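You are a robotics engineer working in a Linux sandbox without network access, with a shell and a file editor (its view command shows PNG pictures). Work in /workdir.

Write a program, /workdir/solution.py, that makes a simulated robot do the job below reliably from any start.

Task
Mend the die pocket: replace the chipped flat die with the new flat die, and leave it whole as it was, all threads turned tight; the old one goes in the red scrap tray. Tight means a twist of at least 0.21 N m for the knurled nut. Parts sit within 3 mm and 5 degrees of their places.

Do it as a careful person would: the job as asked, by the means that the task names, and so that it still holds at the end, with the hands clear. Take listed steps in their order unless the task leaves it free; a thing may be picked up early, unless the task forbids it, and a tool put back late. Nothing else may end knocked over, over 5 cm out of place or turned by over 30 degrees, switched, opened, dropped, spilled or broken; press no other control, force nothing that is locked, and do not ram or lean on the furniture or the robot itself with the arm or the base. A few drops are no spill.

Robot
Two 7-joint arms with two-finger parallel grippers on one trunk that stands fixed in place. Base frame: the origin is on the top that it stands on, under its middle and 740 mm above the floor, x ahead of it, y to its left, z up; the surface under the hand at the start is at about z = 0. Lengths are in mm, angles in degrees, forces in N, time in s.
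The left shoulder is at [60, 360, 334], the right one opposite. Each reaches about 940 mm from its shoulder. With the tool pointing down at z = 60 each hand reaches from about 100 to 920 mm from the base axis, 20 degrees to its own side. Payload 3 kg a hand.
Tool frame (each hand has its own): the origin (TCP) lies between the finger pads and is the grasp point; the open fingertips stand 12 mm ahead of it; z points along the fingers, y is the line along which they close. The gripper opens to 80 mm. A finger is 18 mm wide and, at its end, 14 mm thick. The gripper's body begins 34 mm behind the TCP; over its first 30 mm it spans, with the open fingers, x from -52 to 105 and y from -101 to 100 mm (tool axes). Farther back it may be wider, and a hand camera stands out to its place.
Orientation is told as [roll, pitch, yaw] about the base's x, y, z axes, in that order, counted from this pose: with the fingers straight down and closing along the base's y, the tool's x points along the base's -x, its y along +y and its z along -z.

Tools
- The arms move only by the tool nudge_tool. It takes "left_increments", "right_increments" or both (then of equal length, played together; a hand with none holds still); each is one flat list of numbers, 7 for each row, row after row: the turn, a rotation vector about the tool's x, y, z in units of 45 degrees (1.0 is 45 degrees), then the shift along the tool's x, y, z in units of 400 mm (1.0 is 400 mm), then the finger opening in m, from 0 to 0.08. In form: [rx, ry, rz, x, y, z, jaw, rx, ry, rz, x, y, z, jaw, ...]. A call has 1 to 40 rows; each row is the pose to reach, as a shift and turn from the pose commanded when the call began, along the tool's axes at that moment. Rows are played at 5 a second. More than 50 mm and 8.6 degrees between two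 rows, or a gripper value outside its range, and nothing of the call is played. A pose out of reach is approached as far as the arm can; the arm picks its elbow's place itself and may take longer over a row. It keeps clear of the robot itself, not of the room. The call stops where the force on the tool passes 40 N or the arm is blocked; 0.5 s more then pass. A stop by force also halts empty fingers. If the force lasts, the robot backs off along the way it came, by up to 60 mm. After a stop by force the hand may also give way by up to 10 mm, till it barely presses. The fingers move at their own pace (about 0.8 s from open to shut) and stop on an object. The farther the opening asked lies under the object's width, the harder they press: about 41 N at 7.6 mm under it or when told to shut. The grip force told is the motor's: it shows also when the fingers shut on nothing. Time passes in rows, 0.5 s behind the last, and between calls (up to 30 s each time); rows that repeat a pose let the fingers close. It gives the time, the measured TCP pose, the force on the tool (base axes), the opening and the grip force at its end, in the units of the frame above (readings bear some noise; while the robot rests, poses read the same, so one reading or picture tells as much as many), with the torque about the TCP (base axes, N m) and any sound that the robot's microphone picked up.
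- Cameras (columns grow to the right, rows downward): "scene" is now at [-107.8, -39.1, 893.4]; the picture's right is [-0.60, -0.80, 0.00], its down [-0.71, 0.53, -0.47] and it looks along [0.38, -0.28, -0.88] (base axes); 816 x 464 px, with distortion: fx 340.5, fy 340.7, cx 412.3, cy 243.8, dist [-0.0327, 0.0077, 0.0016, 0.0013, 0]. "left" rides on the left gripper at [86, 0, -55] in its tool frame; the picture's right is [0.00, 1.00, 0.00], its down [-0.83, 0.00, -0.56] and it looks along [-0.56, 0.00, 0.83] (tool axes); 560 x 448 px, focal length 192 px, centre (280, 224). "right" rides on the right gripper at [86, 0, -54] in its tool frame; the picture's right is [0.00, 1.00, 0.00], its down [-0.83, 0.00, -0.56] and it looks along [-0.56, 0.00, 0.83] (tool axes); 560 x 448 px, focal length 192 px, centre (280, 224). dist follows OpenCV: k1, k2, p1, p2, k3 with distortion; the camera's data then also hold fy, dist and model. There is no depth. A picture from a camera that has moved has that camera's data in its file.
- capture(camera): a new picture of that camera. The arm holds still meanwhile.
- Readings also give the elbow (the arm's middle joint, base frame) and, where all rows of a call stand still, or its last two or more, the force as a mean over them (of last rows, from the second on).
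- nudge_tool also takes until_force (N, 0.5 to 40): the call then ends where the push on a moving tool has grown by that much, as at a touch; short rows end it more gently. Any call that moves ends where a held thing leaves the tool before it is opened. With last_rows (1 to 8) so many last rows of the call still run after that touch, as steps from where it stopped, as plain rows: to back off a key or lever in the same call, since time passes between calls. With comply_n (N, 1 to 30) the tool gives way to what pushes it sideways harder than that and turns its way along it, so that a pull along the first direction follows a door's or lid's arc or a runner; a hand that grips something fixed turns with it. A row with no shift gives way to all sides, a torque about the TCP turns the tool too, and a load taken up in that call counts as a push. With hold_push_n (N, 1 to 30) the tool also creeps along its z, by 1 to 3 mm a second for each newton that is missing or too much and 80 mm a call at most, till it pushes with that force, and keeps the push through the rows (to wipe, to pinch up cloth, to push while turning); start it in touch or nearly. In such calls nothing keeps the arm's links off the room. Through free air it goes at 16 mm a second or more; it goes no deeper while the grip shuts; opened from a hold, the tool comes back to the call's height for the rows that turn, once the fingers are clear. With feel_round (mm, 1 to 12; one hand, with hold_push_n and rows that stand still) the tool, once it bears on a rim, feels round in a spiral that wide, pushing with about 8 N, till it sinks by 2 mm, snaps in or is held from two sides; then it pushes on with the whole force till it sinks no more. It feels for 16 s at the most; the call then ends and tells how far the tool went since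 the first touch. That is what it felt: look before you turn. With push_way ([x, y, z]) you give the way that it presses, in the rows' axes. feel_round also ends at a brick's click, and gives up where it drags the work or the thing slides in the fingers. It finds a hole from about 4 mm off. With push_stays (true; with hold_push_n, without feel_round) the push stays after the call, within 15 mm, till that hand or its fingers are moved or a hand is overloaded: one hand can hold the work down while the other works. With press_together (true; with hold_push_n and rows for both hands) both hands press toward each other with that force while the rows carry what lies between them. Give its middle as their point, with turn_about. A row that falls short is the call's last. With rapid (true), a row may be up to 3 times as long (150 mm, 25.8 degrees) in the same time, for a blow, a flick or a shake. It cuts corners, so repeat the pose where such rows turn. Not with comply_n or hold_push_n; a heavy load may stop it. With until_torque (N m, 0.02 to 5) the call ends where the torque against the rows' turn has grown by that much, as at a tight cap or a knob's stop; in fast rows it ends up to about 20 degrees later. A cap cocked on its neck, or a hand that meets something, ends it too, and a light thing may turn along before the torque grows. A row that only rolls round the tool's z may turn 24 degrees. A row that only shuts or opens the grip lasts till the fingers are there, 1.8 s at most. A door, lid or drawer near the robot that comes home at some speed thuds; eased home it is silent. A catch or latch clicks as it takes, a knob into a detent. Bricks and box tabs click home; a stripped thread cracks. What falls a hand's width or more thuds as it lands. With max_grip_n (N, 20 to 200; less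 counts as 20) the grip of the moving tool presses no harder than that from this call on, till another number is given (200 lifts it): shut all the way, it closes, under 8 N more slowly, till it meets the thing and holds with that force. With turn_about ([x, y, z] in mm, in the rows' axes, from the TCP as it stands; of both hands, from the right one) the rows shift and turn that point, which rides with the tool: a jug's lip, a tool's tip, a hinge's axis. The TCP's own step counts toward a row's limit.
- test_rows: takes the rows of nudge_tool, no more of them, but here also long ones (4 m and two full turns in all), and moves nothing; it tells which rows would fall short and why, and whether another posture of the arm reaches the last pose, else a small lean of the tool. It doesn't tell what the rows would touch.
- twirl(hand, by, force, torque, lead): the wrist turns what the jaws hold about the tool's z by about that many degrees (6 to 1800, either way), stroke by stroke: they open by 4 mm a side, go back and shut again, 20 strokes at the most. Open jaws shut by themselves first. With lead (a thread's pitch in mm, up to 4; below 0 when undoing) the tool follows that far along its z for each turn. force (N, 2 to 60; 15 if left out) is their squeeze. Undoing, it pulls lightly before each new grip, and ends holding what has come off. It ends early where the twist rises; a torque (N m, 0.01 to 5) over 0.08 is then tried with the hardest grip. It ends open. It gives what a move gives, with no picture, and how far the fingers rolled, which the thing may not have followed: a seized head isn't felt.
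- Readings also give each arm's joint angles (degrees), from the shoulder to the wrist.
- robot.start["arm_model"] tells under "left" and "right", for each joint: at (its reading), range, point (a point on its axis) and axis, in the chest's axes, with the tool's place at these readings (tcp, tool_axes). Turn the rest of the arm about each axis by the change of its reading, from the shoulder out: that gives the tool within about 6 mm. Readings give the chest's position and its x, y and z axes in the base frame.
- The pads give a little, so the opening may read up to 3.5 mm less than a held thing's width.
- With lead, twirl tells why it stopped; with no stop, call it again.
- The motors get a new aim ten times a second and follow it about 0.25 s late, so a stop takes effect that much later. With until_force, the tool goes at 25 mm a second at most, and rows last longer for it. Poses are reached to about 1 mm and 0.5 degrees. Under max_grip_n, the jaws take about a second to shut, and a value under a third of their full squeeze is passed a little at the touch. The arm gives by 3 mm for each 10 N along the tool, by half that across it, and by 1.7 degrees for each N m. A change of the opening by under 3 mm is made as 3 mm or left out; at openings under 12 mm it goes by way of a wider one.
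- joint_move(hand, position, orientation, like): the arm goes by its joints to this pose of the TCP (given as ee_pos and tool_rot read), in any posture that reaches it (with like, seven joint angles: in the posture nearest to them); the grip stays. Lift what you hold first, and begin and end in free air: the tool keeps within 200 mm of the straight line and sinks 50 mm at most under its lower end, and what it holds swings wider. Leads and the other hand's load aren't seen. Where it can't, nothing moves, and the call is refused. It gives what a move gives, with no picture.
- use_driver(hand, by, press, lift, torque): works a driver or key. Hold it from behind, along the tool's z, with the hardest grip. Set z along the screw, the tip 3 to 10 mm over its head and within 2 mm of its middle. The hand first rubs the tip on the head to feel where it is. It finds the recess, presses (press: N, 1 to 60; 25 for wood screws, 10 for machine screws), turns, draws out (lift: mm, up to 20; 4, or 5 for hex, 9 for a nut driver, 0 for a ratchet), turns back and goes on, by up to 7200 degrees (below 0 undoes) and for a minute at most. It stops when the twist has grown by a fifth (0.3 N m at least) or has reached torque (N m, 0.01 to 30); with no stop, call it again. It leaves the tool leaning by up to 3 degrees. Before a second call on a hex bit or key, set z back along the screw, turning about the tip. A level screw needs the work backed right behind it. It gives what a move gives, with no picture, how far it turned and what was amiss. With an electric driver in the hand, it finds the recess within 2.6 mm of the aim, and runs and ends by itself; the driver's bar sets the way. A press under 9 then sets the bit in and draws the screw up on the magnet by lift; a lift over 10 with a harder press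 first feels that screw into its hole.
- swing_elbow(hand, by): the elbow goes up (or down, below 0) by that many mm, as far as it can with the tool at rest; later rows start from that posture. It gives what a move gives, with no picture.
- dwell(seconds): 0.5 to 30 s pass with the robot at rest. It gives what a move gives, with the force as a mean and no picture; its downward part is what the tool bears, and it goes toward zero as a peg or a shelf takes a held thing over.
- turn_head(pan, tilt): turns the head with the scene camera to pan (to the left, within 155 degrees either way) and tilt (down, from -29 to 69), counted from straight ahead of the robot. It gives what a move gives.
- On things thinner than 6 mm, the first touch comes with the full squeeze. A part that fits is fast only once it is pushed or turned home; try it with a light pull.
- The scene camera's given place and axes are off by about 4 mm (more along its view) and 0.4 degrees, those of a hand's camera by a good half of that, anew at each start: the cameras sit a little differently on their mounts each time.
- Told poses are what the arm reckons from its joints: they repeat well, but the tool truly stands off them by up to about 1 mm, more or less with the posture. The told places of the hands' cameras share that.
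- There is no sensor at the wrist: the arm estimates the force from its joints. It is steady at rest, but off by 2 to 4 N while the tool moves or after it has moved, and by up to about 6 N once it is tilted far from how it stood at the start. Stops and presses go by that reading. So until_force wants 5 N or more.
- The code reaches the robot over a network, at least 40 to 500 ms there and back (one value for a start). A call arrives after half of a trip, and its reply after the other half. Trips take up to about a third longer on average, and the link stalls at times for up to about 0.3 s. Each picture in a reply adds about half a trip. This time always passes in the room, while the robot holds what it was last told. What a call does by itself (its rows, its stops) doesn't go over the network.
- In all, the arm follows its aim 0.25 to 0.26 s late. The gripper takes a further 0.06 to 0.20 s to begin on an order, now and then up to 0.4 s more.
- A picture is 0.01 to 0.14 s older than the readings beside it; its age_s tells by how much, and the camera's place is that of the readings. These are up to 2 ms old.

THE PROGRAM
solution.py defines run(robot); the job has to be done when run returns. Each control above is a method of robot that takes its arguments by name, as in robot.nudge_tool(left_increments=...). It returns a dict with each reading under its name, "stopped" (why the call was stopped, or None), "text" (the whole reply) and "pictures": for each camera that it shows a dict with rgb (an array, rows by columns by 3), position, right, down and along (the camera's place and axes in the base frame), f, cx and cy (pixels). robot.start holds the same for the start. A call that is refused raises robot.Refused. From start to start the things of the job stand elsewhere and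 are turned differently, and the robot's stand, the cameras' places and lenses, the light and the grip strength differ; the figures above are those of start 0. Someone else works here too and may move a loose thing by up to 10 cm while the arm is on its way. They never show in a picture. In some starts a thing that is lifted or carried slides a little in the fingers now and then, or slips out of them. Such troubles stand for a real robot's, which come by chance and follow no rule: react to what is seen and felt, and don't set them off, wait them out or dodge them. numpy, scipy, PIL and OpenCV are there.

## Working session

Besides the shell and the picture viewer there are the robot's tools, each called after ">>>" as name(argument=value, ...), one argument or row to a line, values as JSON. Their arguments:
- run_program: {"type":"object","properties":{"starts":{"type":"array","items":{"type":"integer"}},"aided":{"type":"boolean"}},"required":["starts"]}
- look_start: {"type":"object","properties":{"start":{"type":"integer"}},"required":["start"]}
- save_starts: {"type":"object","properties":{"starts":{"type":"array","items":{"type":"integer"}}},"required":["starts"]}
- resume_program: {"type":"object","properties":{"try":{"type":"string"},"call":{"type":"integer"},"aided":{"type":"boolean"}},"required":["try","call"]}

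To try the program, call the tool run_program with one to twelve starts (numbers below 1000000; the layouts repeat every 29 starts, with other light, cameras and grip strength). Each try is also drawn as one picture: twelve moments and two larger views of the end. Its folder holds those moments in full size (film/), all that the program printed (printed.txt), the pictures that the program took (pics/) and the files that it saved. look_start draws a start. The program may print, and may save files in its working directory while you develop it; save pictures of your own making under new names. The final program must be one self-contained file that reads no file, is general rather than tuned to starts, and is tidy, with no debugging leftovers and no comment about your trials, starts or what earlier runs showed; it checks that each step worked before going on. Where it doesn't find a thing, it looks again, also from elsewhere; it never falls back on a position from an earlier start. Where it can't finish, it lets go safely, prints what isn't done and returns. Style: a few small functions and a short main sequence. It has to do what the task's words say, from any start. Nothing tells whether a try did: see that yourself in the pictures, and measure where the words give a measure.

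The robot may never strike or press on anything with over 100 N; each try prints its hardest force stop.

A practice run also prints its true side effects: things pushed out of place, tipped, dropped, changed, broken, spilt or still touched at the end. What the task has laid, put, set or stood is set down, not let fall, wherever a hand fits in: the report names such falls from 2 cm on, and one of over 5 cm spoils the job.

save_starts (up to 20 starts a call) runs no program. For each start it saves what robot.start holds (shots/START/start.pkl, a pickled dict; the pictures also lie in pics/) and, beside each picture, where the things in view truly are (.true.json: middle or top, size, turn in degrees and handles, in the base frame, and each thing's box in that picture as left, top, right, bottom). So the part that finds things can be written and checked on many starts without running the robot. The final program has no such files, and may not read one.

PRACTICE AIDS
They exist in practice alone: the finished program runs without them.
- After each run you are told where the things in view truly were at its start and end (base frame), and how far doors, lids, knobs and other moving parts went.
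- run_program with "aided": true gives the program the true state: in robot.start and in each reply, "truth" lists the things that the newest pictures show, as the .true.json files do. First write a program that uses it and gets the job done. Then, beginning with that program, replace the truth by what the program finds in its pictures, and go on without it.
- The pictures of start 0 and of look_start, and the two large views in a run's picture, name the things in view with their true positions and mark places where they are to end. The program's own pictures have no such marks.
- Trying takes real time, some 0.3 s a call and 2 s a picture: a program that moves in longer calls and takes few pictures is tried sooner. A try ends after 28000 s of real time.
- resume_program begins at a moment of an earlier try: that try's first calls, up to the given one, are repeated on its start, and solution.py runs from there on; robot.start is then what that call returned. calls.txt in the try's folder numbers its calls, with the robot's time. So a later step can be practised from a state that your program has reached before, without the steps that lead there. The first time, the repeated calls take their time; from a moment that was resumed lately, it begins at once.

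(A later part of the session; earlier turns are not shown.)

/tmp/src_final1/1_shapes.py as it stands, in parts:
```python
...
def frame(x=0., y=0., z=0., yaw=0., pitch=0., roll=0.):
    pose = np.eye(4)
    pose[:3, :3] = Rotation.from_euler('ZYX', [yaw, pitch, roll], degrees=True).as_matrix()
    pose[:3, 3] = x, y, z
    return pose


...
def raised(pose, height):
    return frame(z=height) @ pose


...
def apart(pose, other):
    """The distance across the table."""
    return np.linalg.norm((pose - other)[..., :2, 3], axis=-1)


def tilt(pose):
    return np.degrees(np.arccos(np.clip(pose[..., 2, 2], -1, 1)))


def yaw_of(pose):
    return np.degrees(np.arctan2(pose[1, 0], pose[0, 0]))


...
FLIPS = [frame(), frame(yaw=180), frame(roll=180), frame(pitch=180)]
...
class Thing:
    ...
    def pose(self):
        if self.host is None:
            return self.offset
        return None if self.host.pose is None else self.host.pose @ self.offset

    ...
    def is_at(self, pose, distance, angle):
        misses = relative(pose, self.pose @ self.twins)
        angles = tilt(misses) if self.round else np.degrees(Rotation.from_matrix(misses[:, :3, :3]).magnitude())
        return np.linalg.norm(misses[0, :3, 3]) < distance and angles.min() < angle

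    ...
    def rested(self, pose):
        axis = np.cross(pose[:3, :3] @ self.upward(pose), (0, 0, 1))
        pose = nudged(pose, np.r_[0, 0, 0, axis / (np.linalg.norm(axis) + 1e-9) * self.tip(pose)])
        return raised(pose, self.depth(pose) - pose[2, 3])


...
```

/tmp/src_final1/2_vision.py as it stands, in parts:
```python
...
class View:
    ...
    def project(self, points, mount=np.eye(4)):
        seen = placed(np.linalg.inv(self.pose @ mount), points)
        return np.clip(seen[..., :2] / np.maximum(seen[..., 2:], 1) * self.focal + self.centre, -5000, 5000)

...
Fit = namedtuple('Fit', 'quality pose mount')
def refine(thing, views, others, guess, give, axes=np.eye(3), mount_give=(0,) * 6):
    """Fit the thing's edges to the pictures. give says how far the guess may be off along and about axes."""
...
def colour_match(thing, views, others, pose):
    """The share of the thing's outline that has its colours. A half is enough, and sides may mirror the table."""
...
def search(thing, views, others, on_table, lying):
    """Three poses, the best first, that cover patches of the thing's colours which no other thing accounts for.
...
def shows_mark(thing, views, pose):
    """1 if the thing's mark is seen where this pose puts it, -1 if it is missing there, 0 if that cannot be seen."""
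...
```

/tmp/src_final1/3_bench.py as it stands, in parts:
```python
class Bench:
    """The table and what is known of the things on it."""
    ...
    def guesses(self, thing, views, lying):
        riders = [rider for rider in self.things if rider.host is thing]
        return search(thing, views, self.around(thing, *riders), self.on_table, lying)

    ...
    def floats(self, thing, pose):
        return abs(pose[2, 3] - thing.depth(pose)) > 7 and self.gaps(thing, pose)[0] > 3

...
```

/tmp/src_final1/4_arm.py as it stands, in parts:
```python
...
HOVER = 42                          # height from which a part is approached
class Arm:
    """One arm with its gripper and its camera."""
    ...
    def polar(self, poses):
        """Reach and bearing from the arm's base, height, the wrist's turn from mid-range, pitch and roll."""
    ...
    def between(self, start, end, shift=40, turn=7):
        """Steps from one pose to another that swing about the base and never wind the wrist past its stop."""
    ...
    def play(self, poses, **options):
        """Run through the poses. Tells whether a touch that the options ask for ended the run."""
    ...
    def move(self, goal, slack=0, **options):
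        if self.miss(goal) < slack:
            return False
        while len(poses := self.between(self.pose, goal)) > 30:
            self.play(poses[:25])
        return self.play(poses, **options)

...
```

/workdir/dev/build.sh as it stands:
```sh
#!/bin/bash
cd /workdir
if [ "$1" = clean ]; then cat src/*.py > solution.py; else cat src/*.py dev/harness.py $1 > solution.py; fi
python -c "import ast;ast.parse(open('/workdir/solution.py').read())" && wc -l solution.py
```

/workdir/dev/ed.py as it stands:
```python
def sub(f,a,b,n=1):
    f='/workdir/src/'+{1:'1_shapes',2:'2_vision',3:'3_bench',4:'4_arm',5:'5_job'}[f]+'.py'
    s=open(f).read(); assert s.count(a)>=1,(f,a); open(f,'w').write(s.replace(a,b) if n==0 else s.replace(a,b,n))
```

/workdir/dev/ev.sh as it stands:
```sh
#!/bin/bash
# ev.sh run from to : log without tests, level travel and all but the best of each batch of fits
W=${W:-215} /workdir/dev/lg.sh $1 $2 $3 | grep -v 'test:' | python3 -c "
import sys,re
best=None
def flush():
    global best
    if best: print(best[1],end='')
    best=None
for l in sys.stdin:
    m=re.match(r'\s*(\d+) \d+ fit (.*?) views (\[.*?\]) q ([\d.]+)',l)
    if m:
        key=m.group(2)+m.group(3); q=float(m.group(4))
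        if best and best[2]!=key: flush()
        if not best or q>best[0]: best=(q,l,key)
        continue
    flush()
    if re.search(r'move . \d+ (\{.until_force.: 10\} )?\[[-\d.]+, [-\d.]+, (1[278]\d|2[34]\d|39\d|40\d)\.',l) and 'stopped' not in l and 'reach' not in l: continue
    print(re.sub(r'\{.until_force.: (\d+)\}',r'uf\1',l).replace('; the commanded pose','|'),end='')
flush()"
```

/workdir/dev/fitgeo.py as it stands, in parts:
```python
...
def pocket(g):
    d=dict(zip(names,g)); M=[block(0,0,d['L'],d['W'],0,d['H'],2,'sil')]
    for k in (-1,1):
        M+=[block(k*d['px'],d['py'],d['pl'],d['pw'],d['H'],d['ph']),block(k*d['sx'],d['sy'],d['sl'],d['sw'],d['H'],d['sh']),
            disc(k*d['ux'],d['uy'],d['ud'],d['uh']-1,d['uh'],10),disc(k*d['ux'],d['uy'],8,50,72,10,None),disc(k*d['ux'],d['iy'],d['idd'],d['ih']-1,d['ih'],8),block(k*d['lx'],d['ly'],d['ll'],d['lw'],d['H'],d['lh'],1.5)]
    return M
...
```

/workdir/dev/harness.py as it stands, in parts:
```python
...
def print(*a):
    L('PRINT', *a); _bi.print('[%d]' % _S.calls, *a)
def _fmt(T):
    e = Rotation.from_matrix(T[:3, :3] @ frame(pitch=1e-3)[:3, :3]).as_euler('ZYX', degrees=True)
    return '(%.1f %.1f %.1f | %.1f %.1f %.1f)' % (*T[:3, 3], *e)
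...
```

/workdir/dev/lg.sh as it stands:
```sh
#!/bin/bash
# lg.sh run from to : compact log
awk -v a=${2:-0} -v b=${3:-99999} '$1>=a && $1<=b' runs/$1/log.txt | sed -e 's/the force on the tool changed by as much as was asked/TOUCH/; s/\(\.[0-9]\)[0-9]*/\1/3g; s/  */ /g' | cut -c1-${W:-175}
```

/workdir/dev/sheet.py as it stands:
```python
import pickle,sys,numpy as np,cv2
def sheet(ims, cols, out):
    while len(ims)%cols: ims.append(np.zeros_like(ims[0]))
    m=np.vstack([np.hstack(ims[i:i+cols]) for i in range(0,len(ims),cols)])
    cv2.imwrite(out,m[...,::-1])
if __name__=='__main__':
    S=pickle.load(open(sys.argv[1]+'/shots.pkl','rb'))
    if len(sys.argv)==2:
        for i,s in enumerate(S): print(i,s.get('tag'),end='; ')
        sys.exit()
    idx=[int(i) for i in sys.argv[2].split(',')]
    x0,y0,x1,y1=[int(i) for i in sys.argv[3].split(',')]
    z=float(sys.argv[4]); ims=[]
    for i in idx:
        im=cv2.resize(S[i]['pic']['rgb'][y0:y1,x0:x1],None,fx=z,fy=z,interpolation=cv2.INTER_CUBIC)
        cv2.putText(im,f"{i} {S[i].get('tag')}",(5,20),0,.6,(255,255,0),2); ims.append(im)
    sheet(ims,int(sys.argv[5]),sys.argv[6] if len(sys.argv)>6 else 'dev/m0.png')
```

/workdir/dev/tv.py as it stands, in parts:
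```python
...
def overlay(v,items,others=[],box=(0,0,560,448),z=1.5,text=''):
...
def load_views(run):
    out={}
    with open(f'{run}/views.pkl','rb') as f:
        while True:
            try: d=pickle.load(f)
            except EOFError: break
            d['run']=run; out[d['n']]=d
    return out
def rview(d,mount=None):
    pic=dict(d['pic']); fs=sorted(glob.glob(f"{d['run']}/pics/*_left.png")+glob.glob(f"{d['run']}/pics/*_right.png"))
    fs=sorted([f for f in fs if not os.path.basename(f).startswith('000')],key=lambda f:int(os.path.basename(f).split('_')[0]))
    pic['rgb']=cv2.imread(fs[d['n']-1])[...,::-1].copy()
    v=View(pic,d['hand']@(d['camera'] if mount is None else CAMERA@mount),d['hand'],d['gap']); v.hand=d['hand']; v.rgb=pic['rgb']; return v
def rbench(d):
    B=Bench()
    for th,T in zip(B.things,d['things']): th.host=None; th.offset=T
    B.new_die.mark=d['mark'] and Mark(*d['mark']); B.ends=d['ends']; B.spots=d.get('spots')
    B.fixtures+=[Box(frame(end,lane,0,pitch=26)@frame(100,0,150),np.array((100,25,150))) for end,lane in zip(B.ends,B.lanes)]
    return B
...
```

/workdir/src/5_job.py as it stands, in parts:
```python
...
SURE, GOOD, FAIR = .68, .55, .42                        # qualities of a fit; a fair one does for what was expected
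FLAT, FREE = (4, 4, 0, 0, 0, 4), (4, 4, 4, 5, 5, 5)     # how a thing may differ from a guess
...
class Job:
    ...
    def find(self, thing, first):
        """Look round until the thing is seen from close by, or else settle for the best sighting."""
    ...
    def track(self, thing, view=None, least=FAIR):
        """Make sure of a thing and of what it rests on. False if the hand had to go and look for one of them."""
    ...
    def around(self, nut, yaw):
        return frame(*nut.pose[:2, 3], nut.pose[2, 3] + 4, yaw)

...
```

View /workdir/dev/m0.png

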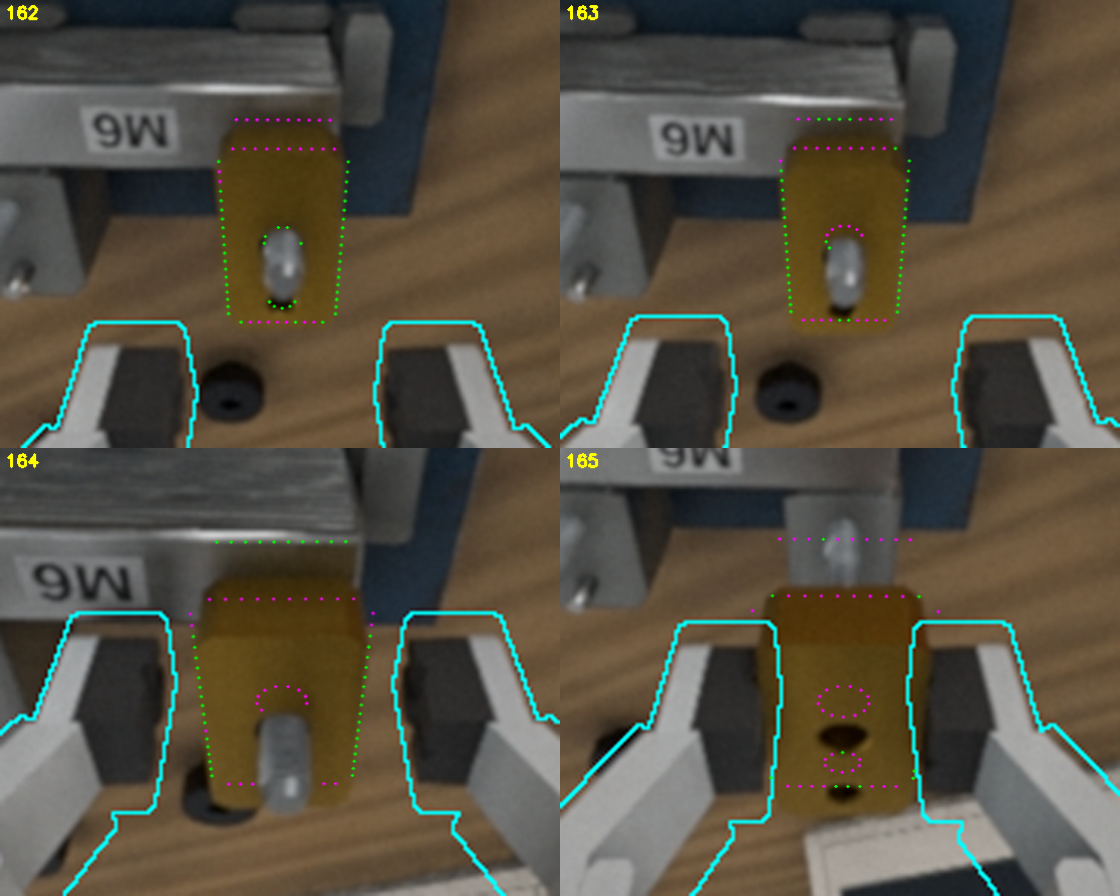

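```bash
cd /workdir && W=150 dev/lg.sh 057_start7017 26 43 | grep -E "fit" | cut -c1-140 | head -8; W=150 dev/lg.sh 048_start7017 26 46 | grep -E "fit|FIND" | cut -c1-140 | head -5; cat > dev/t_nook.py <<'E'
import sys; sys.path.insert(0,'/workdir/dev')
from tv import *
run='/workdir/runs/'+sys.argv[1]; D=load_views(run); ims=[]
ns=list(map(int,sys.argv[2:]))
B=rbench(D[ns[0]]); th=B.new_die; T=frame(65,-240,17,-20)
for n in ns:
    v=rview(D[n]); c=v.project(T[None,:3,3])[0]; z=3; w,h=int(280/z),int(224/z); x0=int(np.clip(c[0]-w,0,560-2*w)); y0=int(np.clip(c[1]-h,0,448-2*h))
    ims.append(cv2.resize(overlay(v,[(th,T)],B.stand+B.around(th),(x0,y0,x0+2*w,y0+2*h),z,str(n)),(500,400)))
vs=[rview(D[n]) for n in ns]
for G in (T,T@FLIPS[1],T@FLIPS[2]):
    f=refine(th,vs,B.stand+B.around(th),G,FLAT); print(f.quality,colour_match(th,vs,B.stand+B.around(th),f.pose),f.pose[:3,3],shows_mark(th,vs,f.pose))
im=np.vstack([np.hstack(ims[i:i+2]) for i in range(0,len(ims),2)])
cv2.imwrite('/workdir/dev/m0.png',im[...,::-1])
E
python3 dev/t_nook.py 057_start7017 5 6 7 8
```

```text
 26 50 fit die pocket views [1, 2, 3, 4] q 0.81 (180.4 -89.6 8.0 | -120.8 0.0 0.0) moved [ 1.1 -3.4 0. ] ERR [-0.6 0.4 -0. ] yaw 0.2 tilt 0 
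 43 66 fit new die views [5, 6, 7, 8] q 0.49 (64.7 -239.7 17.0 | -20.5 0.0 -0.0) moved [-3.1 3.6 0. ] ERR [-0.3 0.3 0. ] yaw -0.5 tilt 0 
 43 66 fit new die views [5, 6, 7, 8] q 0.49 (64.7 -239.6 17.0 | -20.5 0.0 0.0) moved [-3.1 3.6 0. ] ERR [-0.3 0.4 0. ] yaw -0.5 tilt 0 
 43 66 fit new die views [5, 6, 7, 8] q 0.49 (64.7 -239.7 17.0 | -20.5 0.0 -0.0) moved [-3.1 3.6 0. ] ERR [-0.3 0.3 0. ] yaw -0.5 tilt 0 
 43 66 fit new die views [5, 6, 7, 8] q 0.49 (64.7 -239.6 17.0 | -20.5 0.0 0.0) moved [-3.1 3.6 0. ] ERR [-0.3 0.4 0. ] yaw -0.5 tilt 0 
 43 66 fit new die views [5, 6, 7, 8] q 0.49 (64.7 -239.6 17.0 | -20.5 0.0 0.0) moved [6. 1.9 0. ] ERR [-0.3 0.4 -0. ] yaw -0.5 tilt 0 
 43 66 fit new die views [5, 6, 7, 8] q 0.49 (64.7 -239.6 17.0 | -20.5 0.0 0.0) moved [6. 1.9 0. ] ERR [-0.3 0.4 -0. ] yaw -0.5 tilt 0 
 43 66 fit new die views [5, 6, 7, 8] q 0.12 (51.5 -15.2 45.0 | 1.3 90.0 -180.0) moved [ 0.6 -1.7 0. ] ERR [-13.5 224.8 28. ] yaw 21.3 tilt 
 26 51 fit die pocket views [1, 2, 3, 4] q 0.75 (180.7 -89.6 8.0 | -120.7 0.0 -0.0) moved [ 4.8 -3.7 0. ] ERR [-0.3 0.4 -0. ] yaw 0.3 tilt 0
 26 51 FIND new die (67.2 -244.0 17.0 | -20.8 0.0 -0.0)
 46 65 fit new die views [5, 6, 7, 8] q 0.55 (64.9 -240.1 17.0 | -20.4 0.0 -0.0) moved [-2.3 4. 0. ] ERR [-0.1 -0.1 0. ] yaw -0.4 tilt 0 
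 46 65 fit new die views [5, 6, 7, 8] q 0.56 (64.9 -240.1 17.0 | -20.4 0.0 0.0) moved [-2.3 4. 0. ] ERR [-0.1 -0.1 0. ] yaw -0.4 tilt 0 
 46 65 fit new die views [5, 6, 7, 8] q 0.55 (64.9 -240.1 17.0 | -20.4 0.0 -0.0) moved [-2.3 4. 0. ] ERR [-0.1 -0.1 0. ] yaw -0.4 tilt 0 
0.49012567324955114 1 [  64.72 -239.63   17.  ] 1.0
0.49012567324955114 1 [  64.72 -239.63   17.  ] -1.0
0.49012567324955114 1 [  64.72 -239.63   17.  ] 0.0
```

View /workdir/dev/m0.png

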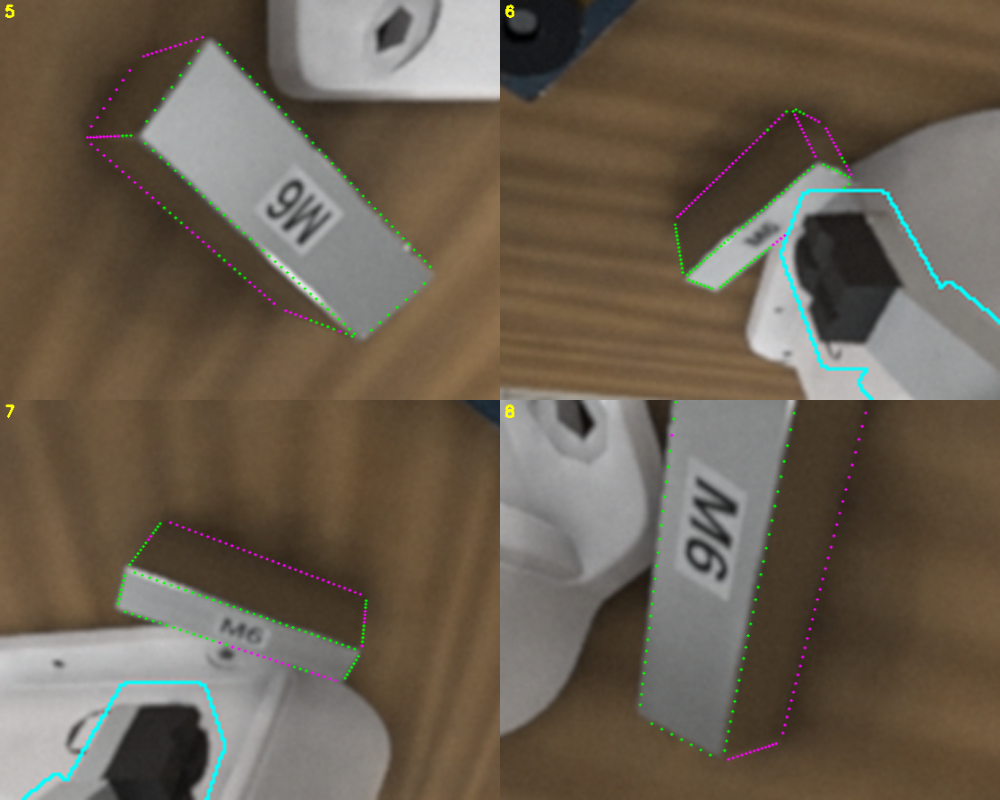

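```bash
cd /workdir && nproc && cat > dev/t_bonus.py <<'E'
import sys,re; sys.path.insert(0,'/workdir/dev')
from tv import *
from multiprocessing import Pool
NAMES={'new die':'flat die','clamp':'die clamp'}
def cases(run):
    seen=set(); out=[]
    for l in open(run+'/log.txt'):
        m=re.search(r'fit (new die|clamp) views \[(\d+(?:, \d+)+)\]',l)
        if m and m.group(0) not in seen:
            seen.add(m.group(0)); out.append((run,m.group(1),list(map(int,m.group(2).split(',')))))
    return out
def work(c):
    run,name,ns=c
    try:
        D=load_views(run); d=D[ns[0]]; vs=[rview(D[n]) for n in ns]
    except Exception as e: return None
    if d['mark'] is None or len(d['mark'])!=3: return None
    B=rbench(d); mid=np.mean([v.hand for v in vs],0)
    tr=[t for n in ns[-1:] for t in D[n]['truth'] if t['name']==NAMES[name] and 'centre' in t]
    if name=='clamp':
        th=min(B.clamps,key=lambda t:apart(t.pose,mid))
        other=[t for t in B.clamps if t is not th][0]
        tr=[t for t in tr if np.linalg.norm(other.pose[:3,3]-t['centre'])>10]
    else: th=B.new_die
    if th.pose is None or apart(B.pocket.pose,mid)<3 and len(ns)==4 and name=='new die': return None
    hunch=th.pose if apart(th.pose,mid)<135 else frame(*mid[:2,3])
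    job=Job.__new__(Job); job.bench=B; job.arm=type('A',(),{'mount_give':(0,)*6})
    res=[]
    cache={}
    fit0=B.fit
    def fit(thing,views,flips,give,**k):
        key=(np.round(flips[0],3).tobytes(),give.tobytes())
        if key not in cache: cache[key]=fit0(thing,views,flips,give,**k)
        return cache[key]
    pose0=th.pose
    gs={l:list(B.guesses(th,vs,l)) for l in (True,False)}
    for bonus in (0,.1):
        best=Fit(0,np.eye(4),np.eye(4)); done=False
        for lying in (True,False):
            for guess in [pose0,hunch]+gs[lying]:
                flips=[th.rested(p) if lying else p for p in guess@FLIPS]
                for give in np.outer((1,2),FLAT if lying else FREE):
                    if done: continue
                    f=fit(th,vs,flips,give)
                    doubt=.08*(not lying)+.15*B.floats(th,f.pose)+np.clip(apart(f.pose,hunch)-100,0,300)/1200-bonus*(shows_mark(th,vs,f.pose)>0)
                    if f.quality-doubt>best.quality: best=f._replace(quality=f.quality-doubt)
                    done=best.quality>SURE
        e=min([(np.linalg.norm(best.pose[:3,3]-t['centre']),abs(tilt(best.pose)-t['tilt'])) for t in tr],default=(999,0))
        res.append((best.quality,*e,apart(best.pose,hunch)))
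    return run.split('/')[-1],name,ns[0],res
if __name__=='__main__':
    cs=[c for r in sorted(glob.glob('/workdir/runs/04[4-8]_*')+glob.glob('/workdir/runs/057_*')) if os.path.exists(r+'/views.pkl') for c in cases(r)]
    print(len(cs),flush=True)
    with Pool(os.cpu_count()) as p: R=[r for r in p.map(work,cs,1) if r]
    pickle.dump(R,open('/tmp/bonus.pkl','wb'))
    print(len(R))
    for run,name,n,(a,b) in R:
        if abs(a[1]-b[1])>1 or abs(a[2]-b[2])>3 or (b[0]>a[0]+.01 and b[1]>4): print(run,name,n,'q %.2f err %.1f tilt %.0f d %.0f'%a,'->','q %.2f err %.1f tilt %.0f d %.0f'%b)
E
OMP_NUM_THREADS=1 OPENBLAS_NUM_THREADS=1 timeout 570 python3 dev/t_bonus.py
```

```text
2
179
```

```bash
cd /workdir && (OMP_NUM_THREADS=1 OPENBLAS_NUM_THREADS=1 python3 dev/t_bonus.py > /tmp/bonus.txt 2>&1; echo finished >> /tmp/bonus.txt); cat /tmp/bonus.txt
```

```text
Still running in the background as job /tmp/bash_jobs.1000/60c1c8b6454b (pid 14179).
```

```bash
cat /tmp/bonus.txt
```

```text
179
147
057_start7017 new die 5 q 0.51 err 388.3 tilt 90 d 385 -> q 0.59 err 0.4 tilt 0 d 5
057_start7017 new die 80 q 0.62 err 553.4 tilt 180 d 553 -> q 0.64 err 0.2 tilt 0 d 0
finished
```

```bash
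cd /workdir && python3 - <<'E'
import sys
sys.path.insert(0,'dev')
from ed import sub
sub(5,"""                             + np.clip(apart(fit.pose, hunch) - 100, 0, 300) / 1200)
""","""                             + np.clip(apart(fit.pose, hunch) - 100, 0, 300) / 1200
                             - .1 * (shows_mark(thing, views, fit.pose) > 0))
""")
sub(5,"""        arm.move(raised(arm.pose, HOVER))
        self.track(part)

    def press_home""","""        arm.move(raised(arm.pose, HOVER))
        if self.track(part) and host is self.bench.pocket and not part.is_at(target, 2, 4):
            self.find(part, target)     # one picture alone may mislead

    def press_home""")
E
grep -n "def is_at" -A8 src/1_shapes.py; dev/build.sh; diff -r /tmp/src_final1 src
```

```text
168:    def is_at(self, pose, distance, angle):
169-        misses = relative(pose, self.pose @ self.twins)
170-        angles = tilt(misses) if self.round else np.degrees(Rotation.from_matrix(misses[:, :3, :3]).magnitude())
171-        return np.linalg.norm(misses[0, :3, 3]) < distance and angles.min() < angle
172-
173-    def depth(self, pose):
174-        """How far it reaches below its middle."""
175-        up = pose[..., 2, :3]
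176-        spread = np.stack([np.hypot(up[..., 0], up[..., 1]), 0 * up[..., 1], up[..., 2]], -1) if self.round else up
1414 solution.py
diff -r /tmp/src_final1/5_job.py src/5_job.py
87c87,88
<                              + np.clip(apart(fit.pose, hunch) - 100, 0, 300) / 1200)
---
>                              + np.clip(apart(fit.pose, hunch) - 100, 0, 300) / 1200
>                              - .1 * (shows_mark(thing, views, fit.pose) > 0))
282a284
>         snagged, arm.snags = arm.snags, []      # in a corner, no touch can be spared
284a287,288
>         if snagged:
>             self.random.shuffle(touches)
318c322
<         arm.press(drag[:1] * 4 + drag, 10)
---
>         arm.press(drag[:1] * 4 + drag, 6)
384c388,389
<         self.track(part)
---
>         if self.track(part) and host is self.bench.pocket and not part.is_at(target, 2, 4):
>             self.find(part, target)     # one picture alone may mislead
```

>>> run_program(
  starts=[7017,289,376,463,492,521],
  aided=true,
)

```text
start 7017: the program ran to its end; ended at 1263 s after 1235 calls; force stops 0; side effects: none; picture: runs/062_start7017/film.png
truly, at the start (base frame, mm): die pocket middle [181.0, -90.0, 37.0], turned -121.0 degrees; flat die middle [65.0, -240.0, 17.0], turned -20.0 degrees; die clamp middle [212.0, -70.0, 56.0], turned -121.0 degrees; die clamp middle [178.0, -127.0, 56.0], turned -121.0 degrees; knurled nut middle [211.0, -70.0, 70.0], turned -121.0 degrees; knurled nut middle [178.0, -127.0, 70.0], turned -121.0 degrees; chipped flat die middle [175.0, -87.0, 33.0], turned -121.0 degrees; red scrap tray top [300.0, 130.0, 4.0], turned -90.0 degrees; leaflet middle [543.0, -13.0, 133.0], turned -95.0 degrees; leaflet middle [841.0, -120.0,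 133.0], turned 90.0 degrees; job card middle [820.0, -560.0, 0.0], turned 77.0 degrees; job card middle [560.0, 320.0, 0.0], turned -103.0 degrees; scrap tray middle [300.0, 130.0, 15.0], turned -90.0 degrees
truly, at the end (base frame, mm): die pocket middle [181.0, -85.0, 37.0], turned -121.0 degrees; flat die middle [176.0, -82.0, 33.0], turned -121.0 degrees; die clamp middle [212.0, -66.0, 56.0], turned -121.0 degrees; die clamp middle [179.0, -122.0, 56.0], turned -121.0 degrees; knurled nut middle [212.0, -65.0, 70.0], turned 147.0 degrees; knurled nut middle [177.0, -121.0, 70.0], turned -125.0 degrees; chipped flat die middle [299.0, 130.0, 21.0], turned -89.0 degrees; red scrap tray top [300.0, 130.0, 4.0], turned -90.0 degrees
[393] Trying again: stopped in row 5 (left hand): the arm was blocked (arm near the robot's body); the commanded pose is now the measured one.
[545] Trying again: stopped in row 8 (left hand): the arm was blocked (arm near the robot's body); the commanded pose is now the measured one.
[700] Trying again: stopped in row 5 (left hand): the arm was blocked (arm near the robot's body); the commanded pose is now the measured one.
[1229] The die pocket is mended.
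calls 1235 views 106 tests 743 clock 1263 wall 843 cpu 97

start 289: the program ran to its end; ended at 1201 s after 680 calls; force stops 0; side effects: none; picture: runs/062_start289/film.png
truly, at the start (base frame, mm): die pocket middle [181.0, -90.0, 37.0], turned -121.0 degrees; flat die middle [65.0, -240.0, 17.0], turned -20.0 degrees; die clamp middle [212.0, -70.0, 56.0], turned -121.0 degrees; die clamp middle [178.0, -127.0, 56.0], turned -121.0 degrees; knurled nut middle [211.0, -70.0, 70.0], turned -121.0 degrees; knurled nut middle [178.0, -127.0, 70.0], turned -121.0 degrees; chipped flat die middle [175.0, -87.0, 33.0], turned -121.0 degrees; red scrap tray top [300.0, 130.0, 4.0], turned -90.0 degrees; leaflet middle [543.0, -13.0, 133.0], turned -95.0 degrees; leaflet middle [841.0, -120.0, 133.0], turned 90.0 degrees; job card middle [820.0, -560.0, 0.0], turned 77.0 degrees; scrap tray middle [300.0, 130.0, 15.0], turned -90.0 degrees; job card middle [560.0, 320.0, 0.0], turned -103.0 degrees
truly, at the end (base frame, mm): die pocket middle [181.0, -89.0, 37.0], turned -122.0 degrees; flat die middle [175.0, -86.0, 33.0], turned -122.0 degrees; die clamp middle [212.0, -70.0, 56.0], turned -122.0 degrees; die clamp middle [177.0, -126.0, 56.0], turned -122.0 degrees; knurled nut middle [212.0, -69.0, 70.0], turned 142.0 degrees; knurled nut middle [177.0, -125.0, 70.0], turned -131.0 degrees; chipped flat die middle [302.0, 130.0, 21.0], turned -90.0 degrees; red scrap tray top [300.0, 130.0, 4.0], turned -90.0 degrees
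[674] The die pocket is mended.
calls 680 views 82 tests 244 clock 1201 wall 587 cpu 39

start 376: the program ran to its end; ended at 1046 s after 767 calls; force stops 0; side effects: none; picture: runs/062_start376/film.png
truly, at the start (base frame, mm): die pocket middle [181.0, -90.0, 37.0], turned -121.0 degrees; flat die middle [65.0, -240.0, 17.0], turned -20.0 degrees; die clamp middle [212.0, -70.0, 56.0], turned -121.0 degrees; die clamp middle [178.0, -127.0, 56.0], turned -121.0 degrees; knurled nut middle [211.0, -70.0, 70.0], turned -121.0 degrees; knurled nut middle [178.0, -127.0, 70.0], turned -121.0 degrees; chipped flat die middle [175.0, -87.0, 33.0], turned -121.0 degrees; red scrap tray top [300.0, 130.0, 4.0], turned -90.0 degrees; leaflet middle [543.0, -13.0, 133.0], turned -95.0 degrees; leaflet middle [841.0, -120.0, 133.0], turned 90.0 degrees; job card middle [820.0, -560.0, 0.0], turned 77.0 degrees; scrap tray middle [300.0, 130.0, 15.0], turned -90.0 degrees; job card middle [560.0, 320.0, 0.0], turned -103.0 degrees
truly, at the end (base frame, mm): die pocket middle [179.0, -86.0, 37.0], turned -122.0 degrees; flat die middle [174.0, -83.0, 33.0], turned -122.0 degrees; die clamp middle [211.0, -67.0, 56.0], turned -122.0 degrees; die clamp middle [177.0, -123.0, 56.0], turned -122.0 degrees; knurled nut middle [210.0, -66.0, 70.0], turned 146.0 degrees; knurled nut middle [176.0, -122.0, 70.0], turned -123.0 degrees; chipped flat die middle [302.0, 129.0, 21.0], turned -90.0 degrees; red scrap tray top [300.0, 130.0, 4.0], turned -90.0 degrees
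[761] The die pocket is mended.
calls 767 views 83 tests 328 clock 1046 wall 551 cpu 34

start 463: the program ran to its end; ended at 1456 s after 1209 calls; force stops 1, the hardest at 40 N; side effects: none; picture: runs/062_start463/film.png
truly, at the start (base frame, mm): die pocket middle [181.0, -90.0, 37.0], turned -121.0 degrees; flat die middle [65.0, -240.0, 17.0], turned -20.0 degrees; die clamp middle [212.0, -70.0, 56.0], turned -121.0 degrees; die clamp middle [178.0, -127.0, 56.0], turned -121.0 degrees; knurled nut middle [211.0, -70.0, 70.0], turned -121.0 degrees; knurled nut middle [178.0, -127.0, 70.0], turned -121.0 degrees; chipped flat die middle [175.0, -87.0, 33.0], turned -121.0 degrees; red scrap tray top [300.0, 130.0, 4.0], turned -90.0 degrees; leaflet middle [543.0, -13.0, 133.0], turned -95.0 degrees; leaflet middle [841.0, -120.0, 133.0], turned 90.0 degrees; job card middle [820.0, -560.0, 0.0], turned 77.0 degrees; scrap tray middle [300.0, 130.0, 15.0], turned -90.0 degrees; job card middle [560.0, 320.0, 0.0], turned -103.0 degrees
truly, at the end (base frame, mm): die pocket middle [181.0, -87.0, 37.0], turned -122.0 degrees; flat die middle [175.0, -84.0, 33.0], turned -123.0 degrees; die clamp middle [213.0, -68.0, 56.0], turned -122.0 degrees; die clamp middle [178.0, -124.0, 56.0], turned -122.0 degrees; knurled nut middle [212.0, -68.0, 70.0], turned 146.0 degrees; knurled nut middle [177.0, -123.0, 70.0], turned -127.0 degrees; chipped flat die middle [303.0, 130.0, 21.0], turned -90.0 degrees; red scrap tray top [300.0, 130.0, 4.0], turned -90.0 degrees
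[181] Trying again: the clamp slipped out of the fingers.
[381] Trying again: the hand does not get there.
[550] Trying again: the hand does not get there.
[873] Trying again: stopped in row 18 (left hand): the force on the tool passed its limit at 40 N (the readings are from after the stop); the commanded pose is now the measured one.
[1203] The die pocket is mended.
calls 1209 views 107 tests 688 clock 1456 wall 790 cpu 47

start 492: the program ran to its end; ended at 1242 s after 1137 calls; force stops 0; side effects: none; picture: runs/062_start492/film.png
truly, at the start (base frame, mm): die pocket middle [181.0, -90.0, 37.0], turned -121.0 degrees; flat die middle [65.0, -240.0, 17.0], turned -20.0 degrees; die clamp middle [212.0, -70.0, 56.0], turned -121.0 degrees; die clamp middle [178.0, -127.0, 56.0], turned -121.0 degrees; knurled nut middle [211.0, -70.0, 70.0], turned -121.0 degrees; knurled nut middle [178.0, -127.0, 70.0], turned -121.0 degrees; chipped flat die middle [175.0, -87.0, 33.0], turned -121.0 degrees; red scrap tray top [300.0, 130.0, 4.0], turned -90.0 degrees; leaflet middle [543.0, -13.0, 133.0], turned -95.0 degrees; leaflet middle [841.0, -120.0, 133.0], turned 90.0 degrees; job card middle [820.0, -560.0, 0.0], turned 77.0 degrees; job card middle [560.0, 320.0, 0.0], turned -103.0 degrees; scrap tray middle [300.0, 130.0, 15.0], turned -90.0 degrees
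truly, at the end (base frame, mm): die pocket middle [181.0, -87.0, 37.0], turned -122.0 degrees; flat die middle [176.0, -83.0, 33.0], turned -122.0 degrees; die clamp middle [213.0, -68.0, 56.0], turned -121.0 degrees; die clamp middle [179.0, -124.0, 56.0], turned -122.0 degrees; knurled nut middle [212.0, -67.0, 70.0], turned 151.0 degrees; knurled nut middle [177.0, -123.0, 70.0], turned -123.0 degrees; chipped flat die middle [302.0, 130.0, 21.0], turned -90.0 degrees; red scrap tray top [300.0, 130.0, 4.0], turned -90.0 degrees
[375] Trying again: stopped in row 3 (left hand): the arm was blocked (arm near the robot's body); the commanded pose is now the measured one.
[695] Trying again: the new die slipped out of the fingers.
[731] Trying again: the new die is not between the fingers.
[763] Trying again: the new die is not between the fingers.
[782] Trying again: the new die is not between the fingers.
[1131] The die pocket is mended.
calls 1137 views 127 tests 547 clock 1242 wall 683 cpu 54

start 521: the program ran to its end; ended at 946 s after 741 calls; force stops 0; side effects: none; picture: runs/062_start521/film.png
truly, at the start (base frame, mm): die pocket middle [181.0, -90.0, 37.0], turned -121.0 degrees; flat die middle [65.0, -240.0, 17.0], turned -20.0 degrees; die clamp middle [212.0, -70.0, 56.0], turned -121.0 degrees; die clamp middle [178.0, -127.0, 56.0], turned -121.0 degrees; knurled nut middle [211.0, -70.0, 70.0], turned -121.0 degrees; knurled nut middle [178.0, -127.0, 70.0], turned -121.0 degrees; chipped flat die middle [175.0, -87.0, 33.0], turned -121.0 degrees; red scrap tray top [300.0, 130.0, 4.0], turned -90.0 degrees; leaflet middle [543.0, -13.0, 133.0], turned -95.0 degrees; leaflet middle [841.0, -120.0, 133.0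], turned 90.0 degrees; job card middle [820.0, -560.0, 0.0], turned 77.0 degrees; scrap tray middle [300.0, 130.0, 15.0], turned -90.0 degrees
truly, at the end (base frame, mm): die pocket middle [181.0, -88.0, 37.0], turned -123.0 degrees; flat die middle [175.0, -84.0, 33.0], turned -123.0 degrees; die clamp middle [213.0, -69.0, 56.0], turned -123.0 degrees; die clamp middle [178.0, -125.0, 56.0], turned -123.0 degrees; knurled nut middle [212.0, -69.0, 70.0], turned 144.0 degrees; knurled nut middle [177.0, -124.0, 70.0], turned -127.0 degrees; chipped flat die middle [302.0, 130.0, 21.0], turned -90.0 degrees; red scrap tray top [300.0, 130.0, 4.0], turned -90.0 degrees
[734] The die pocket is mended.
calls 741 views 82 tests 306 clock 946 wall 523 cpu 34
```

```bash
cd /workdir && for r in "062_start7017 388 393" "062_start7017 540 545" "062_start7017 695 700" "062_start492 370 375" "062_start463 376 381" "062_start463 545 550"; do set -- $r; W=300 dev/lg.sh $1 $2 $3 | grep " move l" | tail -2 | sed -e "s/ F \[.*\] Mz.* J / J /; s/{'until_force': 10}//; s/left hand out of reach, approached as far as the arm can/OOR/" | cut -c1-150; echo; done
cat > dev/p_elbow.py <<'E'
def _run(robot):
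    bench = Bench(); bench.things = []; arm = Arm(robot, 'left', bench); arm.jaw = 0
    def say(t): print(t[:90], _fmt(arm.pose), np.round(arm.joints))
    yaw = round((yaw_of(arm.pose) - 7) / 15) * 15
    touch = frame(33, -228.5, 46, yaw, -30, round(arm.polar(arm.pose)[5] / 20) * 20)
    say('start')
    try:
        arm.play(arm.between(arm.pose, raised(touch, HOVER), 6, 2), until_force=10); say('hover')
        arm.play(arm.between(arm.pose, raised(touch, 4), 6, 2), until_force=10); say('low')
    except Mishap as e: say(str(e))
E
dev/build.sh dev/p_elbow.py
```

```text
 391 462 move l 8 [103.2, -195.0, 259.3] [0.2, -29.6, -83.0] J 64 -1 21 143 -7 8 8 
 392 470 move l 5  [39.5, -226.4, 104.0] [0.0, -30.3, -89.5] J 104 28 -19 133 -42 -13 43 stopped in row 5 (left hand): the arm was blocked (arm near t

 543 537 move l 25 [110.6, -182.8, 124.5] [0.2, -23.2, -110.2] J 61 18 26 140 32 3 -57 
 544 541 move l 8 [104.7, -193.7, 126.2] [-1.0, -29.5, -71.6] J 113 22 -31 141 -28 -11 44 stopped in row 8 (left hand): the arm was blocked (arm near 

 698 605 move l 8 [103.4, -195.6, 260.1] [0.1, -29.7, -82.7] J 64 -1 21 143 -7 8 9 
 699 613 move l 5  [36.1, -228.5, 95.7] [0.0, -30.4, -89.7] J 105 30 -20 132 -42 -14 44 stopped in row 5 (left hand): the arm was blocked (arm near th

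 373 383 move l 12 [103.9, -194.9, 123.5] [-0.1, -29.7, -67.9] J 120 24 -40 139 -40 -9 61 
 374 387 move l 3  [38.5, -227.1, 89.4] [0.1, -29.9, -74.7] J 120 33 -34 130 -48 -10 70 stopped in row 3 (left hand): the arm was blocked (arm near th

 379 512 move l 12 [102.3, -195.1, 125.2] [-0.2, -30.0, -82.8] J 121 25 -25 129 99 1 -80 
 380 517 move l 3  [58.4, -218.6, 100.4] [0.1, -30.0, -87.7] J 101 29 -1 119 109 -7 -97 OOR: row 3 (row 3: the arm would meet the robot's body; short 

 548 627 move l 8 {'until_force': 6} [33.8, -229.4, 49.1] [-0.1, -30.1, -75.1] J 34 55 56 122 -114 40 95 stopped in row 4 (left hand): TOUCH; the comm
 549 631 move l 26 {'hold_push_n': 6, 'push_way': [0.5015107371594576, 0.0015099733151175132, 0.8]} [65.4, -230.8, 48.9] [-0.3, -30.1, -75.1] J 31 54 

1424 solution.py
```

>>> resume_program(
  try="057_start289",
  call=363,
  aided=true,
)

```text
start 289: the program ran to its end; ended at 558 s after 2 calls; force stops 0; side effects: none; picture: runs/063_start289/film.png
truly, at the start (base frame, mm): die pocket middle [181.0, -90.0, 37.0], turned -121.0 degrees; flat die middle [65.0, -240.0, 17.0], turned -20.0 degrees; die clamp middle [212.0, -70.0, 56.0], turned -121.0 degrees; die clamp middle [178.0, -127.0, 56.0], turned -121.0 degrees; knurled nut middle [211.0, -70.0, 70.0], turned -121.0 degrees; knurled nut middle [178.0, -127.0, 70.0], turned -121.0 degrees; chipped flat die middle [175.0, -87.0, 33.0], turned -121.0 degrees; red scrap tray top [300.0, 130.0, 4.0], turned -90.0 degrees; leaflet middle [543.0, -13.0, 133.0], turned -95.0 degrees; leaflet middle [841.0, -120.0, 133.0], turned 90.0 degrees; job card middle [820.0, -560.0, 0.0], turned 77.0 degrees; scrap tray middle [300.0, 130.0, 15.0], turned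 -90.0 degrees; job card middle [560.0, 320.0, 0.0], turned -103.0 degrees
truly, at the end (base frame, mm): die pocket middle [181.0, -90.0, 37.0], turned -120.0 degrees; flat die middle [65.0, -240.0, 17.0], turned -20.0 degrees; die clamp middle [189.0, 61.0, 6.0], turned -150.0 degrees; knurled nut middle [310.0, -240.0, 8.0], turned -175.0 degrees; knurled nut middle [311.0, -151.0, 8.0], turned -79.0 degrees; chipped flat die middle [302.0, 130.0, 21.0], turned -90.0 degrees; red scrap tray top [300.0, 130.0, 4.0], turned -90.0 degrees; scrap tray middle [300.0, 130.0, 15.0], turned -90.0 degrees
[0] start (102.2 -195.2 124.7 | -83.0 -29.9 -0.2) [120.  24. -24. 129.  99.   1. -81.]
[2] the hand does not get there (51.7 -221.1 97.0 | -88.2 -29.9 0.2) [ 100.   30.    2.  118.  111.   -8. -100.]
calls 2 views 0 tests 0 clock 558 wall 2 cpu 0
```

>>> resume_program(
  try="062_start492",
  call=373,
  aided=true,
)

```text
start 492: the program ran to its end; ended at 388 s after 2 calls; force stops 0; side effects: none; picture: runs/064_start492/film.png
truly, at the start (base frame, mm): die pocket middle [181.0, -90.0, 37.0], turned -121.0 degrees; flat die middle [65.0, -240.0, 17.0], turned -20.0 degrees; die clamp middle [212.0, -70.0, 56.0], turned -121.0 degrees; die clamp middle [178.0, -127.0, 56.0], turned -121.0 degrees; knurled nut middle [211.0, -70.0, 70.0], turned -121.0 degrees; knurled nut middle [178.0, -127.0, 70.0], turned -121.0 degrees; chipped flat die middle [175.0, -87.0, 33.0], turned -121.0 degrees; red scrap tray top [300.0, 130.0, 4.0], turned -90.0 degrees; leaflet middle [543.0, -13.0, 133.0], turned -95.0 degrees; leaflet middle [841.0, -120.0, 133.0], turned 90.0 degrees; job card middle [820.0, -560.0, 0.0], turned 77.0 degrees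; job card middle [560.0, 320.0, 0.0], turned -103.0 degrees; scrap tray middle [300.0, 130.0, 15.0], turned -90.0 degrees
truly, at the end (base frame, mm): die clamp middle [340.0, -30.0, 6.0], turned -150.0 degrees; die clamp middle [398.0, 360.0, 6.0], turned -90.0 degrees; knurled nut middle [310.0, -241.0, 8.0], turned -176.0 degrees; knurled nut middle [311.0, -151.0, 8.0], turned -75.0 degrees; chipped flat die middle [302.0, 130.0, 21.0], turned -90.0 degrees; red scrap tray top [300.0, 130.0, 4.0], turned -90.0 degrees; scrap tray middle [300.0, 130.0, 15.0], turned -90.0 degrees
[0] start (103.8 -194.8 123.3 | -67.9 -29.7 -0.1) [120.  24. -40. 139. -40.  -9.  61.]
[2] stopped in row 9 (left hand): the arm was blocked (arm near the robot's body); the command (69.6 -213.0 105.4 | -71.6 -29.9 -0.0) [  37.   35.   48.  128. -101.   26.   96.]
calls 2 views 0 tests 0 clock 388 wall 202 cpu 1
```

```bash
cd /workdir && W=190 dev/ev.sh 062_start492 680 860 | sed -e "s/ F \[\([^]]*\)\] Mz.* gap/ F \1 gap/; s/ J [-0-9 ]*/ /" | grep -E "fit new|PRINT|PUT|APPR|LIFT|DRAG" | cut -c1-150 | head -40
```

```text
 680 529 fit new die views [49, 50, 51, 52] q 0.79 (246.8 -297.1 17.0 | -27.0 0.0 0.0) moved [0.1 0.3 0. ] ERR [-0.2 -0.1 -0. ] yaw 0.0 tilt 0 
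 682 529 APPROACH new die (246.8 -297.1 30.0 | -27.0 0.0 0.0) 36.0
 686 537 fit new die views [53] q 0.76 (246.8 -296.9 17.0 | -26.8 0.0 0.0) moved [-0. 0.2 0. ] ERR [-0.2 0.1 -0. ] yaw 0.2 tilt 0 
 689 540 fit new die views [54] q 0.80 (246.6 -296.6 17.0 | -26.8 0.0 0.0) moved [-0.2 0.3 0. ] ERR [-0.4 0.4 -0. ] yaw 0.2 tilt 0 
 689 540 LIFT new die 20.0
 692 544 fit new die views [55] q 0.79 (246.8 -296.6 59.1 | -26.5 -0.5 -0.1) moved [ 0.6 -0.1 -0.1] ERR [-0.2 0.4 0.1] yaw 0.5 tilt 0 hold (0.1 0.2 -1
 692 544 PUT new die die pocket
 695 545 PRINT Trying again: the new die slipped out of the fingers.
 698 546 fit new die views [56] q 0.26 (250.2 -298.0 17.0 | -31.0 -0.0 180.0) moved [ 3.6 -1.5 0. ] ERR [-14.8 -17. 7. ] yaw -35.0 tilt 90 
 714 559 fit new die views [57, 58, 59, 60] q 0.84 (264.7 -280.4 10.0 | 4.2 0.0 -90.0) moved [0.6 0.2 0. ] ERR [-0.3 0.6 0. ] yaw 0.3 tilt 90 
 724 574 APPROACH new die (264.7 -280.4 25.5 | -175.7 -35.0 -0.0) 50.0
 728 587 fit new die views [61] q 0.81 (266.2 -280.2 10.0 | 4.5 -0.0 -90.0) moved [1.5 0.3 0. ] ERR [1.2 0.8 0. ] yaw 0.5 tilt 90 
 731 590 fit new die views [62] q 0.58 (265.9 -285.9 10.0 | 12.2 0.0 -90.0) moved [-0.3 -5.7 0. ] ERR [ 0.9 -4.9 0. ] yaw 8.2 tilt 90 
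 731 590 PRINT Trying again: the new die is not between the fingers.
 736 594 fit new die views [63] q 0.49 (266.8 -287.0 10.0 | 13.7 -0.0 -90.0) moved [ 0.9 -1.1 0. ] ERR [ 1.8 -6. 0. ] yaw 9.7 tilt 90 
 753 610 fit new die views [64, 65, 66, 67] q 0.84 (264.7 -280.4 10.0 | 4.3 0.0 -90.0) moved [-1.2 5.4 0. ] ERR [-0.3 0.6 0. ] yaw 0.3 tilt 90 
 755 610 APPROACH new die (264.7 -280.4 25.5 | -175.7 -35.0 -0.0) 50.0
 760 623 fit new die views [68] q 0.82 (266.4 -280.3 10.0 | 4.6 -0.0 -90.0) moved [1.7 0.1 0. ] ERR [1.4 0.7 0. ] yaw 0.6 tilt 90 
 763 626 fit new die views [69] q 0.69 (264.8 -286.3 10.0 | 12.9 0.0 -90.0) moved [-1.6 -6. 0. ] ERR [-0.2 -5.3 0. ] yaw 8.9 tilt 90 
 763 626 PRINT Trying again: the new die is not between the fingers.
 768 629 fit new die views [70] q 0.71 (266.7 -280.2 10.0 | 4.5 0.0 -90.0) moved [0.3 0.1 0. ] ERR [1.7 0.8 0. ] yaw 0.5 tilt 90 
 775 639 APPROACH new die (266.7 -280.2 25.5 | -175.5 -35.0 -0.0) 50.0
 779 652 fit new die views [71] q 0.80 (266.5 -280.4 10.0 | 4.7 -0.0 -90.0) moved [-0.2 -0.1 0. ] ERR [1.5 0.6 0. ] yaw 0.7 tilt 90 
 782 656 fit new die views [72] q 0.60 (266.6 -287.1 10.0 | 14.1 0.0 -90.0) moved [ 0.1 -6.8 0. ] ERR [ 1.6 -6.1 0. ] yaw 10.1 tilt 90 
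 782 656 PRINT Trying again: the new die is not between the fingers.
 787 659 fit new die views [73] q 0.80 (266.3 -280.2 10.0 | 4.6 0.0 -90.0) moved [-0.2 0.1 0. ] ERR [1.3 0.8 0. ] yaw 0.6 tilt 90 
 789 659 APPROACH new die (270.3 -279.9 25.5 | 4.6 45.0 0.0) 50.0
 795 675 fit new die views [74] q 0.98 (265.7 -280.3 10.0 | 4.2 -0.0 -90.0) moved [-0.6 -0. 0. ] ERR [0.7 0.7 0. ] yaw 0.2 tilt 90 
 798 678 fit new die views [75] q 0.84 (265.4 -280.4 10.0 | 4.3 0.0 -90.0) moved [-0.3 -0.2 0. ] ERR [0.4 0.6 0. ] yaw 0.3 tilt 90 
 798 678 LIFT new die 34.00000000000001
 801 682 fit new die views [76] q 0.92 (264.7 -279.9 48.0 | 4.5 1.3 -90.0) moved [-0.9 0.1 -3.2] ERR [-0.3 0.1 -3. ] yaw 0.5 tilt 90 hold (9.7 0.1 -16
 801 682 PUT new die die pocket
 808 694 fit new die views [77] q 0.96 (310.2 -359.6 85.4 | -145.3 -88.5 -95.4) moved [ 1.2 0.9 -2.3] ERR [0.2 0.4 0.4] yaw 7.7 tilt 90 hold (7.0 -0.1
 813 701 fit new die views [78] q 0.77 (307.9 -362.8 45.0 | 120.4 -90.0 -0.0) moved [-2.1 -2.8 0. ] ERR [-4.1 -2.8 0. ] yaw -163.0 tilt 90 
 824 721 APPROACH new die (311.9 -369.7 66.0 | 120.4 -35.0 -0.0) 36.0
 829 742 fit new die views [79] q 0.39 (310.3 -360.8 45.0 | -66.6 -90.0 0.0) moved [2.5 1.9 0. ] ERR [-1.7 -0.8 0. ] yaw -169.9 tilt 90 mount [ 0.8 0.
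 846 758 fit new die views [80, 81, 82, 83] q 0.84 (311.3 -362.0 45.0 | 116.9 -90.0 -0.0) moved [3.4 0.7 0. ] ERR [-0.7 -2. 0. ] yaw -166.4 tilt 90 mo
 848 758 APPROACH new die (311.3 -362.0 66.0 | -63.1 55.0 0.0) 36.0
 852 763 fit new die views [84] q 0.97 (311.3 -361.0 45.0 | 119.5 -90.0 -0.0) moved [-0. 1.1 0. ] ERR [-0.7 -1. 0. ] yaw -163.8 tilt 90 mount [-0.1 -0
 855 767 fit new die views [85] q 0.95 (311.2 -360.3 45.0 | 120.0 -90.0 -0.0) moved [-0.1 0.7 0. ] ERR [-0.8 -0.3 0. ] yaw -163.3 tilt 90 mount [-0.1 
```

```bash
cd /workdir && dev/build.sh clean && cp solution.py /tmp/final_v2.py && rm -rf /tmp/src_final2 && cp -r src /tmp/src_final2 && awk 'length>120' solution.py | wc -l; python3 -m pyflakes solution.py 2>&1 | head; grep -n "open(\|truth\|pickle" solution.py
```

```text
1334 solution.py
0
python3.13: No module named pyflakes
```

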